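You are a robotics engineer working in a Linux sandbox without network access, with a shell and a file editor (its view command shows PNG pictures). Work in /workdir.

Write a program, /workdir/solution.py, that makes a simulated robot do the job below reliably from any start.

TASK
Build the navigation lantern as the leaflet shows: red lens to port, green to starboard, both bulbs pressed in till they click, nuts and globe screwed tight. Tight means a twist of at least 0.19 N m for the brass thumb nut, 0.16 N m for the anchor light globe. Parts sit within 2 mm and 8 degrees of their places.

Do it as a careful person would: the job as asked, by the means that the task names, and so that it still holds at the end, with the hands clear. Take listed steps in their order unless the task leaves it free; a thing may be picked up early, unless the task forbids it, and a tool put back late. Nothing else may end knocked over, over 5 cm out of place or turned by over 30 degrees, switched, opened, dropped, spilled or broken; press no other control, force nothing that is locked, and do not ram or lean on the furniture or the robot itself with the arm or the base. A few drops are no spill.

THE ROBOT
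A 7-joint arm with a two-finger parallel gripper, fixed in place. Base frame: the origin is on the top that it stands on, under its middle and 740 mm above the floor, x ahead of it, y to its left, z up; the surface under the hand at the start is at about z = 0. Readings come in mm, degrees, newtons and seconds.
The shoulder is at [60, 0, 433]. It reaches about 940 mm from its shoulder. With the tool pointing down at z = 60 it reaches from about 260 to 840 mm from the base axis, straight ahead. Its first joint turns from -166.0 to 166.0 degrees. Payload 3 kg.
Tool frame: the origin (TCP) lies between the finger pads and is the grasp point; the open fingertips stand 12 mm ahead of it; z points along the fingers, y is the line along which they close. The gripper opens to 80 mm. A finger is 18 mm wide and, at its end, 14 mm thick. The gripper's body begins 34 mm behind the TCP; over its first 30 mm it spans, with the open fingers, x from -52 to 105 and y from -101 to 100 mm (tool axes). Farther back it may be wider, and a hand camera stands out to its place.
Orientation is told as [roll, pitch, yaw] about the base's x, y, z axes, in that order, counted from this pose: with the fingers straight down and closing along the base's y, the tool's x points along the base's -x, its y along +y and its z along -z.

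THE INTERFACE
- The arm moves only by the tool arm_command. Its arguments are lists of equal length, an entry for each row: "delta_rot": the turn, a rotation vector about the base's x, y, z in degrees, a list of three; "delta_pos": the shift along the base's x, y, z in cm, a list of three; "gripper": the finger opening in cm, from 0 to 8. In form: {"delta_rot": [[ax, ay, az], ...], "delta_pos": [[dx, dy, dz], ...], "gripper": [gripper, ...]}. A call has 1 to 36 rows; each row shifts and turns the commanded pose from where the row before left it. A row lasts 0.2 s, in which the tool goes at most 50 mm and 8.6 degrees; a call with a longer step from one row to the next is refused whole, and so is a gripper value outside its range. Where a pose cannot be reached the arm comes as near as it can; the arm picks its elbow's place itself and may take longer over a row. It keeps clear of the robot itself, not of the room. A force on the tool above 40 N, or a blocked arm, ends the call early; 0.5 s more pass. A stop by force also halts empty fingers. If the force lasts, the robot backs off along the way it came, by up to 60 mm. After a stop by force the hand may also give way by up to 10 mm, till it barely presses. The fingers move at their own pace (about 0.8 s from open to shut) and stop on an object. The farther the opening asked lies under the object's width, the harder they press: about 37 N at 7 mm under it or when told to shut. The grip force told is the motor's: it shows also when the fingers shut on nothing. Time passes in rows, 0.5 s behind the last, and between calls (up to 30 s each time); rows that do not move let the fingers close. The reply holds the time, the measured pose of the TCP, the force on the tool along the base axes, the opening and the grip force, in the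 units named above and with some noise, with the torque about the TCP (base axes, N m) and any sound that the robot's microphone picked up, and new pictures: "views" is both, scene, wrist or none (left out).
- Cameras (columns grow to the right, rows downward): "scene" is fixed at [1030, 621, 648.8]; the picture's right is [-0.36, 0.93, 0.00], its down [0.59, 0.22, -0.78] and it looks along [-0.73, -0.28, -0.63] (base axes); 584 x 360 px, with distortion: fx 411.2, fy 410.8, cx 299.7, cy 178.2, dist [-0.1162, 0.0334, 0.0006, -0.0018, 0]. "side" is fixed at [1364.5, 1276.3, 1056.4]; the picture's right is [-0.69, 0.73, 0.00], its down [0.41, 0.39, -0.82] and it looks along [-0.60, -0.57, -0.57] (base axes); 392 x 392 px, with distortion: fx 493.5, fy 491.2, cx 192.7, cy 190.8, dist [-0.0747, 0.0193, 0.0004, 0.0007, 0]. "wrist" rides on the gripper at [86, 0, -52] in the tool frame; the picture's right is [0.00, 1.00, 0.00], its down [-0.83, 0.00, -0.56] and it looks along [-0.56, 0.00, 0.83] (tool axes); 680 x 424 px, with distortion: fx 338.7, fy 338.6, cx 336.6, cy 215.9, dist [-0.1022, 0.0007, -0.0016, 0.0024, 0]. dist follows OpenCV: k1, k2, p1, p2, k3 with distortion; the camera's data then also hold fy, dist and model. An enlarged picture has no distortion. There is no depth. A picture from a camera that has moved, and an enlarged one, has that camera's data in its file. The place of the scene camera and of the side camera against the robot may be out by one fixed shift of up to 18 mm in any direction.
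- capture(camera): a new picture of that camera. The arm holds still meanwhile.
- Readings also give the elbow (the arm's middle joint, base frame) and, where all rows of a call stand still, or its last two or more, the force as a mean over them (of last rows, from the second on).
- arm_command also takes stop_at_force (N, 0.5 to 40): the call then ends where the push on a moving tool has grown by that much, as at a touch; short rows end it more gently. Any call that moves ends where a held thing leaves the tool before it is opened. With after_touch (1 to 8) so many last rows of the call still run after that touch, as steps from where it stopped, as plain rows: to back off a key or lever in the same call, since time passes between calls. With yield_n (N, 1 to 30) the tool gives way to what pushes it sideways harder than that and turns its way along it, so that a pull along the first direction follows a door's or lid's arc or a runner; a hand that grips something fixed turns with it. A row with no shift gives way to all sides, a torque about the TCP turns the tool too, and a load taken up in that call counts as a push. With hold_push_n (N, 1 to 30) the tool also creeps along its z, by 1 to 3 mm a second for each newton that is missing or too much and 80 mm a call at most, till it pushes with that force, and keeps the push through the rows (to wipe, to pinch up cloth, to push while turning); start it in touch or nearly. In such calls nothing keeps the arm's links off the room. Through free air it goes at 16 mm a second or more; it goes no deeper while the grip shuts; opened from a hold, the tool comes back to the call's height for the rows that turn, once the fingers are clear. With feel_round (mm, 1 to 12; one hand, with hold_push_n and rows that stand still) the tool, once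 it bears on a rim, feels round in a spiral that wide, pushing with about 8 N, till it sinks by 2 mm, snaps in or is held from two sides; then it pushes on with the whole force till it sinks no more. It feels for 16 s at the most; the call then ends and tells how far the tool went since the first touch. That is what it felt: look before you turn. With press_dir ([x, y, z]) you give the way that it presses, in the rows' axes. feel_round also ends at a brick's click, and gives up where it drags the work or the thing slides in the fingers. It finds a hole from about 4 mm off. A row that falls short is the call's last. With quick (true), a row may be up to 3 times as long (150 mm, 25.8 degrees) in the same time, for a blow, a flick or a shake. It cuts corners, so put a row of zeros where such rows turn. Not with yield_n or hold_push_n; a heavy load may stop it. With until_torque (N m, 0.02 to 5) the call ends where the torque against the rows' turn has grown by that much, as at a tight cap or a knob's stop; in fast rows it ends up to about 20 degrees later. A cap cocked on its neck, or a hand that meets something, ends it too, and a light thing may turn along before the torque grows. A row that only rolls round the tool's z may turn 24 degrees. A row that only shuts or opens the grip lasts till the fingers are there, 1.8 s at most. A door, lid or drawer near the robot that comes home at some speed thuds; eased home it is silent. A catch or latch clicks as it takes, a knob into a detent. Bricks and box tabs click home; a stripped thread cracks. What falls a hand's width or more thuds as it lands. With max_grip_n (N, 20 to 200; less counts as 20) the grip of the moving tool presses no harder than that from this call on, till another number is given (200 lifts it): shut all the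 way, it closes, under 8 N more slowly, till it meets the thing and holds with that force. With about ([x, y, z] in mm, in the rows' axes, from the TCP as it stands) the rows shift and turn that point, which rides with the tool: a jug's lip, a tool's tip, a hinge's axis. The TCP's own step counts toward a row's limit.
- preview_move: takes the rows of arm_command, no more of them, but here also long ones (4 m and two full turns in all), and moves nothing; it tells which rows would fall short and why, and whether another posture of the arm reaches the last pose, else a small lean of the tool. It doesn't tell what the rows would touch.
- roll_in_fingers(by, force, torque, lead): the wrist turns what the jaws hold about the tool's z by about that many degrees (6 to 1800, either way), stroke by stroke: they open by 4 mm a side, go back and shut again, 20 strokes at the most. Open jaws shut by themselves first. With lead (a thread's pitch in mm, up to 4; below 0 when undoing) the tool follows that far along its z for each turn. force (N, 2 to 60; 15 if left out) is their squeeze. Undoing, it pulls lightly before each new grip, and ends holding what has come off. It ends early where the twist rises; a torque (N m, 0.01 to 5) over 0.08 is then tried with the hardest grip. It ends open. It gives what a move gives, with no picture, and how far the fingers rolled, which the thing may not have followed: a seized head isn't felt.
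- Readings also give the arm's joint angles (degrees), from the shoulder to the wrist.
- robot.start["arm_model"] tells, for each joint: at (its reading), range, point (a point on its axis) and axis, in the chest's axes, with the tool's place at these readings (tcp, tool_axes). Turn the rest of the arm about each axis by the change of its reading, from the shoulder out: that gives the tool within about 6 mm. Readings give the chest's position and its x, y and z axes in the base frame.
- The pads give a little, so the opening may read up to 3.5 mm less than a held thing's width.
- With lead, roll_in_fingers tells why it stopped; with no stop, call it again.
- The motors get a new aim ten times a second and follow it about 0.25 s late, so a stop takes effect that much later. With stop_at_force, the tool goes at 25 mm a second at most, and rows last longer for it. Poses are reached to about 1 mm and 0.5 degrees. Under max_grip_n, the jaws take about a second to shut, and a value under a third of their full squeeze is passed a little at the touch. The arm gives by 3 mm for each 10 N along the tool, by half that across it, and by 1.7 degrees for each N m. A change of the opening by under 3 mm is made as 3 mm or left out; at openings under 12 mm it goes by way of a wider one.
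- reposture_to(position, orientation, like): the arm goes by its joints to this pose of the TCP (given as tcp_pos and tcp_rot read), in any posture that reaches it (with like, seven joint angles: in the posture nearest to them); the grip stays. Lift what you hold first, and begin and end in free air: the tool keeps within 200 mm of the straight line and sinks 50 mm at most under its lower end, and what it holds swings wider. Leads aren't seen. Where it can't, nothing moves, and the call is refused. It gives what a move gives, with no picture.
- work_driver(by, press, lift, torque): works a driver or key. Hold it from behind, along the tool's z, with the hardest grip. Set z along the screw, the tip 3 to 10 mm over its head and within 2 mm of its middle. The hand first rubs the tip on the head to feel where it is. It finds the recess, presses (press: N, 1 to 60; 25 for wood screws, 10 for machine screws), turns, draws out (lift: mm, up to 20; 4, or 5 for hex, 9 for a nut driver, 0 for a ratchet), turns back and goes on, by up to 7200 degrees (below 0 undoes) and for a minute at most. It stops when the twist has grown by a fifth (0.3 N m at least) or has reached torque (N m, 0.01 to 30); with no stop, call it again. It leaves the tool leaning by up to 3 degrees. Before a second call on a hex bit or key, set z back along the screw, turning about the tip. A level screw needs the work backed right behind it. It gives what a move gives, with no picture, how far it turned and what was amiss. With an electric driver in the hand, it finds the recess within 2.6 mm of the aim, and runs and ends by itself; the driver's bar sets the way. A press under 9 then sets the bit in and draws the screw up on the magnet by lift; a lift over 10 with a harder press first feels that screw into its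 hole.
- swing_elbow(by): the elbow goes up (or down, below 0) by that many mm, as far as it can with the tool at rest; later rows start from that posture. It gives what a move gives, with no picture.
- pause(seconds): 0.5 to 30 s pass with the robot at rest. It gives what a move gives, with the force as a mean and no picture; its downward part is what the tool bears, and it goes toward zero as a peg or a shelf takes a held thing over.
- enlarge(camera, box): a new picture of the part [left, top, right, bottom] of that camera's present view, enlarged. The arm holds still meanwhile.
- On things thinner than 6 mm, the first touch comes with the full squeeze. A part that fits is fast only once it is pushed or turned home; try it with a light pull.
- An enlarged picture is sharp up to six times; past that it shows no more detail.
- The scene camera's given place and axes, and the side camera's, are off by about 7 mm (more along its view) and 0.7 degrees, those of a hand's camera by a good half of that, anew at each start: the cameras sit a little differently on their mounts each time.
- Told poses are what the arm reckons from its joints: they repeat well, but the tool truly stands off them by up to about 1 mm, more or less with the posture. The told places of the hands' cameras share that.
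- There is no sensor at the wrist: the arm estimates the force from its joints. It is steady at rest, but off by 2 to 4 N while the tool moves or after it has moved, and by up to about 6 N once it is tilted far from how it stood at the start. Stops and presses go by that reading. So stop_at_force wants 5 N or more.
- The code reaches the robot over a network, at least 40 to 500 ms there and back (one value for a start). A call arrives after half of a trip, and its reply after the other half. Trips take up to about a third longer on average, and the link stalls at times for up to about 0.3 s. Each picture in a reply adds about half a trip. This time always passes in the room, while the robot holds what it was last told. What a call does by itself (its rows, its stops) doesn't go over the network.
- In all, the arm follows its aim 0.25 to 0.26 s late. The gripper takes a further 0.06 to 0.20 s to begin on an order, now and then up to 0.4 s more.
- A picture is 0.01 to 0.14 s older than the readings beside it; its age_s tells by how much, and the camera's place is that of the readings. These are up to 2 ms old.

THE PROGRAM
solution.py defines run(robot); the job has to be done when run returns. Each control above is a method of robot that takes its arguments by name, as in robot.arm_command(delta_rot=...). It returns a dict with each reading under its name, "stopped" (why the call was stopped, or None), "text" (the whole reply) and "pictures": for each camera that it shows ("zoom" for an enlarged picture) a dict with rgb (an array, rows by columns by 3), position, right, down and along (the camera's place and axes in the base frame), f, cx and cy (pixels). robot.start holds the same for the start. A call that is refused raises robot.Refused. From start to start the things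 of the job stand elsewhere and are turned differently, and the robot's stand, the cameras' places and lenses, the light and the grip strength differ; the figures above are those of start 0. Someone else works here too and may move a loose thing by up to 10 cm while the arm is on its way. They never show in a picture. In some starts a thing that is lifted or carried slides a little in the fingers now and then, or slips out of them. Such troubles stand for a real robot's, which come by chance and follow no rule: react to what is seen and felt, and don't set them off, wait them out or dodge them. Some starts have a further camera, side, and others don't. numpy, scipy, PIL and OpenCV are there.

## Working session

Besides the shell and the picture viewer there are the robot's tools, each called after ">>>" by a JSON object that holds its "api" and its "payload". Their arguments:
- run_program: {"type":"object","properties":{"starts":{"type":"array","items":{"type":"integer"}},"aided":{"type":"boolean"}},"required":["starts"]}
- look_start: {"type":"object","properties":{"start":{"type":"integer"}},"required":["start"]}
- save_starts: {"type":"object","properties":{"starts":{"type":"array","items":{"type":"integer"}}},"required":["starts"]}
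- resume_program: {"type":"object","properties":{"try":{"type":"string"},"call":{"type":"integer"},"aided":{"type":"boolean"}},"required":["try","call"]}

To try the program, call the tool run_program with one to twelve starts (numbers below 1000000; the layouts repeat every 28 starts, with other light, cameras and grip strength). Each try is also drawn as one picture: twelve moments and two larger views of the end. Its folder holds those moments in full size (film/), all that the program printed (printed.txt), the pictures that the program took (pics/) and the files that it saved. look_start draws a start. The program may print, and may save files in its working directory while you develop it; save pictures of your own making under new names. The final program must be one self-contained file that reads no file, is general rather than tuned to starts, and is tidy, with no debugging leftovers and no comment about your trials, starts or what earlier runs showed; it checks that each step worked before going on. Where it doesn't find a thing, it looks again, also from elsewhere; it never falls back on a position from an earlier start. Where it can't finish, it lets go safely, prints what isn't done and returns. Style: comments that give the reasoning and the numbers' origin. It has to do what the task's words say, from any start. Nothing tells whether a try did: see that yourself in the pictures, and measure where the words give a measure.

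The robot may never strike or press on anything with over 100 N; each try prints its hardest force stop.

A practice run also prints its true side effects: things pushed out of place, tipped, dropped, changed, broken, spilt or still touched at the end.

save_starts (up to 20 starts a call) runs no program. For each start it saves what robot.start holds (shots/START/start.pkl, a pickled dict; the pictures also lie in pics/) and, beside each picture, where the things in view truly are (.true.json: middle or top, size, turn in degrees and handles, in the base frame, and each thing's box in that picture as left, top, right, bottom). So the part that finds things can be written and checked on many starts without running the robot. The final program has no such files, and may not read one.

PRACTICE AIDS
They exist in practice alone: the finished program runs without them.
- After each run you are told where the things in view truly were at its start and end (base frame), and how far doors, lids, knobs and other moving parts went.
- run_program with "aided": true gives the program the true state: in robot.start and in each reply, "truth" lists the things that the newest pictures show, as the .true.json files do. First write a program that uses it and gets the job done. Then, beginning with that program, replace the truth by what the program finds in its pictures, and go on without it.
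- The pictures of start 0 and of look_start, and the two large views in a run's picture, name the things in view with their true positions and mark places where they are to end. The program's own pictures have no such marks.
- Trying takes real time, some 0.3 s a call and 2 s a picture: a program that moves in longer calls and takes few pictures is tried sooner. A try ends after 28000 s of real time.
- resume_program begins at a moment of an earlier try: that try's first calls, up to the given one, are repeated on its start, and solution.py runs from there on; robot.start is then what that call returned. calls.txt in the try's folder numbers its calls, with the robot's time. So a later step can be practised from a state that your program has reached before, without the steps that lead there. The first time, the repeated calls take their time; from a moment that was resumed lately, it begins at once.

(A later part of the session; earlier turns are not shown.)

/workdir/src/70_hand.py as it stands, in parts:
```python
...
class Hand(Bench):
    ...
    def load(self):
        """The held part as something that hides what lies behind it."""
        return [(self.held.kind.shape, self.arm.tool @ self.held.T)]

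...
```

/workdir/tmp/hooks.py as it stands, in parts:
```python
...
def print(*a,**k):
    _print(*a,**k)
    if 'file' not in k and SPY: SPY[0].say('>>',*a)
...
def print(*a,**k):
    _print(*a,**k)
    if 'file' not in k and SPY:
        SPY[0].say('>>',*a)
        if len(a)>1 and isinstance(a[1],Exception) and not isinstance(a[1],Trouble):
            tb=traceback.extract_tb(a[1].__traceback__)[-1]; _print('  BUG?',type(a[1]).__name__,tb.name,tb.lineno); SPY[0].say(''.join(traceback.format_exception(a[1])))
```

```bash
cd /workdir; ls; cat tmp/t_twist.py; cat src/80_job.py
```

```text
build.py
pics
runs
shots
solution.py
src
src_bak10
src_bak11
src_bak12
src_bak13
src_bak14
src_bak6
src_bak7
src_bak8
src_bak9
start0
tmp
trc
def twist_test(b):
    arm=b.arm; robot=b.robot
    def read(p):
        r=robot.pause(seconds=0.5); t=[x for x in r['truth'] if 'nut' in x['name']]
        return min(t,key=lambda x:np.linalg.norm(np.array(x['centre'])[:2]-p[:2]))['yaw'],r['wrist_torque'][2]
    roll=lambda by,**k: arm.line(raised(arm.aim,-by/360)@pose(R=turn(Z,by)),**k)
    log=[]
    for rnd in range(2):
      for k,stud in enumerate(STUDS):
        gap,T=b.nut_gap(stud); p=T[:3,3]; robot.capture(camera='wrist'); arm.grip(34); arm.line(T,5,stop_at_force=TOUCH)
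        last=read(p)[0]; total=0; out=[]; still=0
        while still<10 and len(out)<130:
            arm.grip(34); roll(WRIST_MIDDLE-140-arm.joints[6]); arm.line(pose(p,arm.aim[:3,:3])); arm.grip(0,max_grip_n=200)
            for _ in range(38):
                roll(7); y,mz=read(p); d=wrap(last-y); last=y; total+=d; out.append((total,mz)); still=still+1 if d<1 else 0
                if still>=10: break
        arm.grip(34); extra=[]
        for _ in range(2): b.stroke(T,STROKE,34); y=read(p)[0]; extra.append(wrap(last-y)); last=y
        print('round',rnd,'nut',k,'gap %.1f'%gap,'slow turn',total,'then fast strokes',extra,'yaw',last); log.append(out); b.rise(45)
    pickle.dump(log,open('curves.pkl','wb'))
# ---------------------------------------------------------------------------------------------
# The leaflet's steps
# ---------------------------------------------------------------------------------------------

NUT_PITCH, GLOBE_PITCH = 1.0, 3.0
# The task asks for 0.19 and 0.16 N m; the torque reading wavers by about 0.06 N m.
NUT_TWIST, GLOBE_TWIST = 0.25, 0.35
# The seventh joint turns from -209 to 119 degrees: a stroke uses most of that.
WRIST_MIDDLE, STROKE = -45.0, 280.0


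def any_way_round(T):
    return [T @ pose(R=turn(Z, a)) for a in range(0, 360, 15)]


class Job(Hand):
    """Seats are given in the foot's frame. regrip is the carry that takes the fresh part again."""

    def __init__(self, robot):
        super().__init__(robot)
        self.regrip = None

    def attempt(self, action, *arguments):
        """Does something, and after a trouble clears up and begins it again."""
        self.fresh = None
        for tries in range(10):
            try:
                if tries:
                    self.recover()
                action(*arguments)
                return True
            # Besides a Trouble, this may be a refused call or a fit that a poor view left without
            # numbers. None of them may end the program with a part still in the hand.
            except Exception as trouble:
                print("Trouble:", trouble)
        return False

    def leave(self, plan):
        """Lets go of a part that is in its seat, and counts it to the lantern."""
        self.fresh, grasp = Part(self.held.kind, plan.target), inv(self.held.T)
        self.regrip = plan._replace(reach=grasp, grasp=grasp, touch=False, pick_q=plan.put_q,
                                    opening=release_for(self.held_width))
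        self.mounted.append(self.fresh)
        self.let_go()
        self.rise(45)

    def over(self, point, unlike):
        """Goes 30 mm above a point on the lantern, turned away from some poses.

        Gives the pose in which the fingers point straight down at it.
        """
        T = np.array(any_way_round(pose(carry(self.foot, point), FINGERS_DOWN)))
        q, room = self.chain.solve(T)
        cost = abs(q - self.arm.joints).max(1) + 100 * np.maximum(0, 5 - room)
        for U in unlike:
            cost += 400 * (T[:, :3, 0] @ U[:3, 0] > 0)
        self.travel(*above(self.chain, T[cost.argmin()], q[cost.argmin()], 30), self.ground())
        self.open_wide()
        return T[cost.argmin()]

    def measure(self, name, point, fit, unlike=()):
        """What fit() finds from over a point of the lantern, from a side where it shows well.

        Also gives how the hand is turned there, with the fingers straight down.
        """
        sides = [pose(R=R) for R in unlike]
        for _ in range(3):
            sides.append(self.over(point, sides))
            support, found = fit()
            if support > 0.6:
                return found, sides[-1][:3, :3]
        if not self.foot_has_moved() and self.fresh:
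            self.mounted.remove(self.fresh)
            self.fresh, self.lost = None, self.fresh.middle()
        raise Trouble(f"the {name} is not to be seen in its place")

    def pose_of(self, part, unlike=()):
        """Looks at a part on the lantern; gives its true pose, and how the hand is turned."""
        shape = part.kind.shape
        bottom = shape.middle * (1, 1, 0)
        others = [(s, T) for s, T in self.lantern() if T is not part.T]

        def fit():
            view, fits = self.look(around(part.middle(), shape.radius + 12)), []
            for high in (0, 4, 8):
                sighting = self.sighting(view, shape, lambda x: view.nearer(
                    part.T @ about(bottom, x[:6]), shape, x[6]), others)
                x = settle([sighting], [0.5, 0.5, 8, 3, 3, 1, 1.5], 3, high * np.eye(7)[2])
                fits.append((sighting.support * min(1, sighting.seen / 60),
                             part.T @ about(bottom, x[:6])))
            return max(fits, key=lambda f: f[0])

        top = carry(inv(self.foot) @ part.T, bottom + (shape.corners[:, 2].max() + 10) * Z)
        return self.measure(part.kind.name, top, fit, unlike)

    def slot_in(self, kind, seat, entry):
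        """Sets in a part that only stands in its seat; one that stays high is set in afresh."""
        if not self.fresh:
            plan = self.fetch(kind, self.foot @ seat[None])
            self.put_in(plan, entry, 1.8)
            self.leave(plan)
        for tries in range(3):
            # From one side a lean can pass for height, so what seems high gets a second look.
            turns, plan = [], self.regrip
            for _ in range(2):
                T, R = self.pose_of(self.fresh, turns)
                turns.append(R)
                # The task allows 2 mm and 8 degrees. A screen has 3 degrees of play in its slot.
                if (T - self.fresh.T)[2, 3] < 1.5 + 0.25 * tries and angle(T[:3, 2], Z) < 6:
                    return
            self.travel(*above(self.chain, T @ plan.reach, plan.pick_q, 45), self.ground())
            self.grasp(Part(kind, T), plan)
            self.mounted.remove(self.fresh)
            self.fresh = None
            self.rise(45)
            self.inspect()
            self.put_in(plan, entry, 1.8)
            self.leave(plan)
        raise Trouble(f"the {kind.name} does not stay down in its place")

    def press_in(self, kind, seat):
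        """Sets a bulb into its socket and presses it, harder each time, till it clicks."""
        arm = self.arm
        if not self.fresh:
            plan = self.fetch(kind, self.foot @ any_way_round(seat))
            arm.sounds.clear()
            home = self.put_in(plan, 13, 8)
            for force in (24, 30, 37):
                if "snap" in arm.sounds:
                    break
                # The arm gives by 0.3 mm to the newton: the aim has to lie that far under the seat.
                arm.line(raised(home, -0.3 * force - 3), 1, stop_at_force=force,
                         max_grip_n=force + 8)
                if not arm.stopped:
                    arm.line(raised(arm.tool, 0.3 * arm.force[2]))
                self.still_held()
            if "snap" not in arm.sounds:
                raise Trouble(f"the {kind.name} does not click")
            self.leave(plan)

    # ----- The nuts and the globe -----

    def nut_gap(self, stud):
        """How far a nut stands above where it would meet a level deck (below zero if it has
        tipped the deck), and the tool's pose for turning it.
        """
        # From 17 mm over the deck the pads cover the knurl all the way down the stud.
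        point = stud[:3, 3] + (DECK_TOP + 17) * Z

        def fit():
            foot, fits = self.foot_in(self.look()), []
            view = self.look(np.vstack([around(carry(foot @ stud, [0, 0, STUD_TOP]), 25),
                                        around(carry(foot, [0, 0, DECK_SEAT]), 45)]))

            # The unknowns: the foot's error (3), the deck's pose (6), the gap, the nut's size.
            def deck(x):
                # It tips about the lenses' edge, so its middle rises by 0.7 mm to the degree.
                rise = 0.7 * np.linalg.norm(x[6:8])
                return foot @ pose(x[:3] + (DECK_SEAT + rise) * Z) @ twist(x[3:9])

            def nut(x):
                return view.nearer(foot @ pose(x[:3] + (DECK_TOP + x[9]) * Z) @ stud, NUT, x[10])

            for gap in (0, 2.5, 5, 7.5):
                x = gap * np.eye(11)[9]
                sightings = [self.sighting(view, DECK, deck, [(NUT, nut(x))]),
                             self.sighting(view, NUT, nut)]
                x = settle(sightings, [0.3, 0.3, 0.3, 0.3, 0.3, 0.2, 1.5, 1.5, 0.4, 20, 3], 3, x)
                fits.append((sightings[1].support, (x[9], carry(foot, point + x[:3]))))
            return max(fits, key=lambda f: f[0])

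        (gap, place), R = self.measure("nut", point, fit)
        return gap, pose(place, R)

    def stroke(self, T, by, grip, **options):
        """Winds the open hand back, grips the nut, bears down by its lead, turns it and opens.

        Gives why the turn was stopped, or None.
        """
        def rolled(start, by):
            # A row that only rolls may turn 24 degrees.
            n = int(abs(by) / 23) + 1
            return [start @ pose(R=turn(Z, by * k / n)) for k in range(n + 1)]

        arm, opening = self.arm, self.arm.opening
        wind = rolled(pose(T[:3, 3], arm.aim[:3, :3]), WRIST_MIDDLE - by / 2 - arm.joints[6])
        if arm.follow(wind + wind[-1:], [opening] * len(wind) + [0], max_grip_n=grip):
            arm.follow(rolled(raised(arm.aim, -NUT_PITCH * by / 360), by), **options)
        stopped = arm.stopped
        arm.grip(opening)
        return stopped

    def turn_nut(self, T, by, grip):
        """Lowers the open fingers round a nut, and turns it by so many degrees."""
        self.arm.grip(34)
        if not self.arm.line(T, 5, stop_at_force=TOUCH):
            raise Trouble("the fingers don't get round the nut")
        count = int(abs(by) / STROKE) + 1
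        for _ in range(count):
            if self.stroke(T, by / count, grip):
                raise Trouble("the hand was stopped while it turned the nut")

    def put_nut(self, stud):
        """Puts a nut on and spins it down to half a millimetre over the deck.

        The studs stand outside the lenses that bear the deck: one nut tightened alone would tip it.
        """
        if not self.fresh:
            plan = self.fetch(THUMB_NUT, self.foot @ any_way_round(raised(stud, DECK_TOP)))
            self.put_in(plan, 11, 10, feel=True)
            self.leave(plan)
        for _ in range(6):
            gap, T = self.nut_gap(stud)
            if -0.2 < gap < 1:
                return
            # A long way is cut a little short, since the thread may catch early.
            self.turn_nut(T, (gap - 0.5 - 0.1 * max(gap, 0)) * 360 / NUT_PITCH, 20)
        raise Trouble("the nut does not run down its stud")

    def tighten_nut(self, stud):
        """Turns a nut on till the fingers slip on its knurl, then measures the twist.

        At this grip they slip at 0.3 to 0.4 N m, which is a surer limit than the torque reading.
        """
        gap, T = self.nut_gap(stud)
        # The deck and the lenses take up about 200 degrees before the nut is tight.
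        self.turn_nut(T, max(gap, 0) * 360 / NUT_PITCH + 270, 34)
        if not any("torque" in (self.stroke(T, STROKE, 34, until_torque=NUT_TWIST) or "")
                   for _ in range(4)):
            raise Trouble("the nut does not get tight")

    def put_globe(self):
        """Puts the globe on and turns it till it is down and the twist has risen twice running."""
        arm, firm = self.arm, False
        if not self.fresh:
            plan = self.fetch(ANCHOR_GLOBE, self.foot @ any_way_round(pose([0, 0, DECK_TOP])))
            self.put_in(plan, 13, 11, feel=True)
            self.leave(plan)
        for _ in range(4):
            T, R = self.pose_of(self.fresh)
            gap = (T - self.fresh.T)[2, 3]
            if firm and gap < 2.5:
                return
            arm.grip(64, max_grip_n=200)
            if not arm.line(pose(carry(T, [0, 0, 45]), R), 5, stop_at_force=TOUCH):
                raise Trouble("the fingers don't get round the globe")
            firm = all(arm.tighten(by, GLOBE_PITCH, GLOBE_TWIST)
                       for by in (360 * max(gap, 0) / GLOBE_PITCH + 360, 180))
        raise Trouble("the globe does not get tight")

    def steps(self):
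        """What the leaflet shows, in its order."""
        def lens(bearing):
            return pose([0, 0, FLOOR], turn(Z, bearing))

        places, rim = ("bow", "port", "starboard"), RIM - FLOOR
        yield "find the lantern's foot and its parts", self.orient
        yield "press the large bulb in", self.press_in, LARGE_BULB, pose([0, 0, FLOOR])
        yield "set the port screen in", self.slot_in, LIGHT_SCREEN, SLOTS[1], rim
        yield "set the starboard screen in", self.slot_in, LIGHT_SCREEN, SLOTS[2], rim
        yield "set the red lens in to port", self.slot_in, RED_LENS, lens(SECTOR / 2), rim
        yield "set the green lens in to starboard", self.slot_in, GREEN_LENS, lens(-SECTOR / 2), rim
        yield "set the stern lens in", self.slot_in, STERN_LENS, lens(180), rim
        yield "put the deck on", self.slot_in, LANTERN_DECK, pose([0, 0, DECK_SEAT]), 16
        for place, stud in zip(places, STUDS):
            yield f"put the {place} nut on", self.put_nut, stud
        for again in ("", " again, as the deck has settled"):
            for place, stud in zip(places, STUDS):
                yield f"tighten the {place} nut{again}", self.tighten_nut, stud
        yield "press the small bulb in", self.press_in, SMALL_BULB, pose([0, 0, DECK_TOP])
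        yield "screw the globe on", self.put_globe
```

>>> {"api": "resume_program", "payload": {"try": "039_start98", "call": 522, "aided": true}}

```text
start 98: the program ran to its end; ended at 1582 s after 298 calls; force stops 1, the hardest at 40 N; side effects: none; picture: runs/043_start98/film.png
truly, at the start (base frame, mm): light screen middle [483.0, 431.0, 32.0], turned -141.0 degrees; light screen middle [550.0, 187.0, 32.0], turned 154.0 degrees; red side lens middle [673.0, 451.0, 32.0], turned -11.0 degrees; white stern lens middle [733.0, 415.0, 32.0], turned 64.0 degrees; green side lens middle [625.0, 206.0, 32.0], turned 55.0 degrees; lantern deck middle [195.0, 231.0, 18.0], turned 180.0 degrees; large lantern bulb middle [408.0, 168.0, 21.0], turned 33.0 degrees; small lantern bulb middle [218.0, 336.0, 18.0], turned -153.0 degrees; brass thumb nut middle [237.0, 458.0, 17.0], turned -67.0 degrees; brass thumb nut middle [292.0, 412.0, 17.0], turned 99.0 degrees; brass thumb nut middle [88.0, 360.0, 17.0], turned -70.0 degrees; anchor light globe middle [9.0, 403.0, 37.0], turned 102.0 degrees; lantern leaflet middle [453.0, 9.0, 133.0], turned 178.0 degrees; lantern foot middle [395.0, 280.0, 58.0], turned 180.0 degrees; lantern kit board middle [395.0, 305.0, 9.0], turned 180.0 degrees
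truly, at the end (base frame, mm): light screen middle [425.0, 292.0, 68.0], turned 23.0 degrees; light screen middle [367.0, 292.0, 68.0], turned 158.0 degrees; red side lens middle [424.0, 261.0, 68.0], turned -34.0 degrees; white stern lens middle [396.0, 309.0, 68.0], turned 90.0 degrees; green side lens middle [369.0, 262.0, 68.0], turned -146.0 degrees; lantern deck middle [397.0, 271.0, 100.0], turned 180.0 degrees; large lantern bulb middle [397.0, 280.0, 65.0], turned 102.0 degrees; small lantern bulb middle [220.0, 335.0, 18.0], turned -64.0 degrees; brass thumb nut middle [397.0, 223.0, 104.0], turned -9.0 degrees; brass thumb nut middle [449.0, 301.0, 103.0], turned 177.0 degrees; brass thumb nut middle [344.0, 301.0, 104.0], turned 81.0 degrees; anchor light globe middle [10.0, 403.0, 37.0], turned 102.0 degrees; lantern foot middle [397.0, 280.0, 58.0], turned -180.0 degrees; lantern kit board middle [396.0, 305.0, 9.0], turned 180.0 degrees; lantern leaflet middle [453.0, 9.0, 133.0], turned 178.0 degrees
reached 11 t0 real 0 calls 522
round 0 nut 0 gap 0.6 slow turn 3.0 then fast strokes [-76.0, -89.0] yaw -10.0
round 0 nut 1 gap 1.1 slow turn 1.0 then fast strokes [-80.0, -91.0] yaw 177.0
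round 0 nut 2 gap 1.3 slow turn 0.0 then fast strokes [-79.0, -81.0] yaw 94.0
round 1 nut 0 gap -0.4 slow turn -1.0 then fast strokes [0.0, 0.0] yaw -9.0
round 1 nut 1 gap -0.3 slow turn -2.0 then fast strokes [2.0, 0.0] yaw 177.0
round 1 nut 2 gap -0.1 slow turn -2.0 then fast strokes [14.0, 1.0] yaw 81.0
```

```bash
cd /workdir; ls runs/043_start98; sed -n 520,575p runs/043_start98/calls.txt | cut -c1-230; python - <<'E'
import pickle
L=pickle.load(open('/workdir/runs/043_start98/curves.pkl','rb'))
for o in L: print([(round(a),round(m,2)) for a,m in o])
E
```

```text
calls.txt
curves.pkl
film
film.png
log.pkl
o0527_gap.jpg
o0579_gap.jpg
o0630_gap.jpg
o0681_gap.jpg
o0731_gap.jpg
o0780_gap.jpg
pics
printed.txt
solution.py
trace.txt
520 1056.4 s enlarge
521 1058.3 s pause
522 1058.7 s enlarge
523 1060.7 s reposture_to
524 1062.2 s pause
525 1062.8 s enlarge
526 1064.6 s pause
527 1065.0 s enlarge
528 1066.2 s capture
529 1068.8 s arm_command
530 1071.0 s arm_command
531 1072.5 s pause
532 1073.7 s arm_command
533 1077.9 s arm_command
534 1079.1 s arm_command
535 1080.4 s arm_command
536 1081.7 s arm_command
537 1083.1 s pause
538 1084.3 s arm_command
539 1085.7 s pause
540 1086.9 s arm_command
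541 1088.4 s pause
542 1089.5 s arm_command
543 1091.0 s pause
544 1092.1 s arm_command
545 1093.6 s pause
546 1094.8 s arm_command
547 1096.3 s pause
548 1097.4 s arm_command
549 1098.9 s pause
550 1100.1 s arm_command
551 1101.6 s pause
552 1102.8 s arm_command
553 1104.2 s pause
554 1105.4 s arm_command
555 1107.0 s pause
556 1108.1 s arm_command
557 1109.5 s pause
558 1110.9 s arm_command
559 1115.9 s arm_command
560 1119.6 s arm_command
561 1121.0 s arm_command
562 1122.5 s pause
563 1127.2 s arm_command
564 1131.0 s arm_command
565 1132.3 s arm_command
566 1133.8 s pause
567 1135.5 s arm_command
568 1136.9 s arm_command
569 1138.1 s arm_command
570 1139.6 s arm_command
571 1141.0 s arm_command
572 1142.3 s arm_command
573 1146.1 s reposture_to
574 1147.9 s arm_command
575 1149.8 s arm_command
[(3, -0.2), (3, -0.19), (3, -0.19), (3, -0.19), (3, -0.18), (3, -0.18), (3, -0.17), (3, -0.17), (3, -0.18), (3, -0.17), (3, -0.18)]
[(1, -0.01), (1, -0.02), (1, -0.01), (1, -0.02), (1, -0.01), (1, -0.02), (1, -0.02), (1, -0.02), (1, -0.02), (1, -0.03), (1, -0.02)]
[(0, -0.18), (0, -0.18), (0, -0.18), (0, -0.18), (0, -0.18), (0, -0.18), (0, -0.19), (0, -0.19), (0, -0.18), (0, -0.19)]
[(0, -0.09), (0, -0.13), (0, -0.04), (-1, -0.17), (-1, -0.04), (-1, -0.04), (-1, -0.19), (-1, -0.08), (-1, -0.2), (-1, -0.18)]
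[(-1, -0.21), (-1, -0.23), (-1, -0.27), (-1, -0.26), (-1, -0.22), (-1, -0.29), (-1, -0.24), (-2, -0.16), (-2, -0.18), (-2, -0.21)]
[(0, -0.17), (0, -0.19), (-1, -0.21), (-1, -0.22), (-1, -0.16), (-1, -0.14), (-2, -0.11), (-2, -0.11), (-2, -0.07), (-2, -0.22)]
```

```bash
cd /workdir; cat src/40_arm.py
```

```text
# ---------------------------------------------------------------------------------------------
# The arm
# ---------------------------------------------------------------------------------------------

class Trouble(Exception):
    """A step did not work; the message says what was seen or felt."""


def told_pose(reading):
    R = Rotation.from_euler("xyz", reading["tcp_rot"], degrees=True).as_matrix()
    return pose(reading["tcp_pos"], R @ FINGERS_DOWN)


class Chain:
    """The arm's joints, for many postures at once."""

    def __init__(self, start):
        model = start["arm_model"]
        chest = pose(start["chest position"], np.transpose(start["chest axes"]))
        self.at = np.array(model["at"])
        self.low, self.high = np.transpose(model["range"])
        self.points = carry(chest, model["point"])
        self.axes = unit(np.array(model["axis"]) @ chest[:3, :3].T)
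        self.tool = chest @ pose(model["tcp"], Rotation.from_matrix(
            np.transpose(model["tool_axes"])).as_matrix())
        self.cross = np.array([np.cross(np.eye(3), a) for a in self.axes])

    def forward(self, q):
        """For postures q: a point on each joint's axis, the axes, and the tool's pose."""
        a = np.radians(q - self.at)[..., None, None]
        turns = np.eye(3) + np.sin(a) * self.cross + (1 - np.cos(a)) * (self.cross @ self.cross)
        R, t = np.tile(np.eye(3), (len(q), 1, 1)), np.zeros((len(q), 3))
        points, axes = [], []
        for j in range(7):
            points.append(R @ self.points[j] + t)
            axes.append(R @ self.axes[j])
            R = R @ turns[:, j]
            t = points[-1] - R @ self.points[j]
        T = np.tile(np.eye(4), (len(q), 1, 1))
        T[:, :3, :3], T[:, :3, 3] = R, t
        return np.stack(points, 1), np.stack(axes, 1), T @ self.tool

    def solve(self, T, seed=None):
        """Elbow-up postures for tool poses T, and the degrees left to the nearest joint limit.

        The third joint stays as in the seed, or at zero, so a pose has one posture and its path
        can be foreseen.
        """
        T = np.reshape(T, (-1, 4, 4))
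        if seed is None:
            wrist = T[:, :3, 3] - 200 * T[:, :3, 2] - self.points[0]
            q = np.tile([0.0, 15, 0, 125, 0, 45, 0], (len(T), 1))
            q[:, 0] = heading(wrist.T)
            down = Rotation.from_matrix(T[:, :3, :3] @ FINGERS_DOWN).as_quat()
            q[:, 6] = q[:, 0] - 2 * np.degrees(np.arctan2(down[:, 2], down[:, 3]))
        else:
            q = np.array(np.broadcast_to(seed, (len(T), 7)))
        free, busy = [0, 1, 3, 4, 5, 6], np.arange(len(T))
        for _ in range(25):
            points, axes, now = self.forward(q[busy])
            off = Rotation.from_matrix(T[busy, :3, :3] @ now[:, :3, :3].transpose(0, 2, 1))
            # A radian counts as 300 mm, about the distance from the wrist to the fingers.
            miss = np.c_[T[busy, :3, 3] - now[:, :3, 3], 300 * off.as_rotvec()]
            far = np.linalg.norm(miss, axis=1) > 0.3
            J = np.concatenate([np.cross(axes, now[:, None, :3, 3] - points), 300 * axes], 2)
            busy, J, miss = busy[far], J[far][:, free], miss[far]
            if not len(busy):
                break
            step = np.linalg.solve(J @ J.transpose(0, 2, 1) + 60 * np.eye(6), J @ miss[..., None])
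            step = np.degrees(step[..., 0])
            q[np.ix_(busy, free)] += step / np.maximum(1, np.abs(step).max(1) / 25)[:, None]
        middle = (self.low + self.high) / 2
        q = middle + wrap(q - middle)
        # The elbow loses its leverage when nearly straight, and a forearm rolled far over would
        # flip the wrist on the way there.
        low = np.maximum(self.low, [-180, -90, -180, 35, -115, -30, -360])
        high = np.minimum(self.high, [180, 90, 180, 180, 115, 180, 360])
        room = np.minimum(q - low, high - q).min(1)
        room[busy] = -99
        return q, room


class Arm:
    """The robot's controls, in poses. Rows add to the commanded pose, so that is kept as aim."""

    def __init__(self, robot):
        self.robot = robot
        self.chain = Chain(robot.start)
        self.sounds = []
        self.note(robot.start)
        self.aim, self.opening = self.tool, self.width

    def note(self, reply):
        if reply.get("heard"):
            self.sounds.append(reply["heard"])
        self.short = reply.get("out of reach, approached as far as the arm can")
        self.stopped = reply["stopped"] or self.short
        self.tool, self.joints = told_pose(reply), np.array(reply["joint angles"])
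        self.width, self.force = reply["width"], np.array(reply["wrist_force"])

    def jump(self, T, q, splits=3):
        """Goes by the joints to pose T in posture q; a way that is refused is taken in halves."""
        angles = Rotation.from_matrix(T[:3, :3] @ FINGERS_DOWN).as_euler("xyz", degrees=True)
        try:
            self.note(self.robot.reposture_to(position=T[:3, 3].tolist(),
                                              orientation=angles.tolist(), like=q.tolist()))
        except self.robot.Refused as refusal:
            if not splits:
                raise Trouble(f"the arm can't go there: {refusal}")
            half = (self.joints + q) / 2
            return (self.jump(self.chain.forward(half[None])[2][0], half, splits - 1)
                    and self.jump(T, q, splits - 1))
        self.aim = self.tool if self.stopped else T
        return not self.stopped

    def follow(self, poses, openings=None, **options):
        """Takes the aim through these poses, a row for each; False if the robot stopped early."""
        openings = openings or [self.opening] * len(poses)
        for k in range(0, len(poses), 36):
            steps = list(zip([self.aim] + poses[k:k + 35], poses[k:k + 36]))
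            self.note(self.robot.arm_command(
                delta_pos=[((b - a)[:3, 3] / 10).tolist() for a, b in steps],
                delta_rot=[rotvec(b[:3, :3] @ a[:3, :3].T).tolist() for a, b in steps],
                gripper=(np.clip(openings[k:k + 36], 0, 80) / 10).tolist(), **options))
            self.opening = openings[k:k + 36][-1]
            self.aim = self.tool if self.stopped or "hold_push_n" in options else steps[-1][1]
            if self.stopped:
                return False
        return True

    def between(self, A, B, step):
        shift, swing = (B - A)[:3, 3], rotvec(B[:3, :3] @ A[:3, :3].T)
        n = int(max(np.linalg.norm(shift) / step, np.linalg.norm(swing) / 8)) + 1
        return [pose(A[:3, 3] + shift * k / n, turn(swing, k / n) @ A[:3, :3])
                for k in range(1, n + 1)]

    def line(self, T, step=25.0, **options):
        """Goes straight to T, by step mm a row at most."""
        return self.follow(self.between(self.aim, T, step), **options)

    def legs(self, poses, step):
        return [T for leg in zip(poses, poses[1:]) for T in self.between(*leg, step)]

    def along(self, poses, step=35.0):
        """Goes from the first of these close poses to the last, by every second one."""
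        return self.follow(self.legs(poses[:-1:2] + poses[-1:], step))

    def grip(self, opening, **options):
        return self.follow([self.aim], [opening], **options)

    def tighten(self, by, pitch, torque):
        """Screws what is between the fingers in; True if the twist rose. The fingers end open."""
        self.note(self.robot.roll_in_fingers(by=float(min(by, 1800)), lead=pitch, force=30,
                                             torque=torque))
        self.aim, self.opening = self.tool, self.width
        return any(words in (self.stopped or "") for words in ("torque asked", "too hard"))
```

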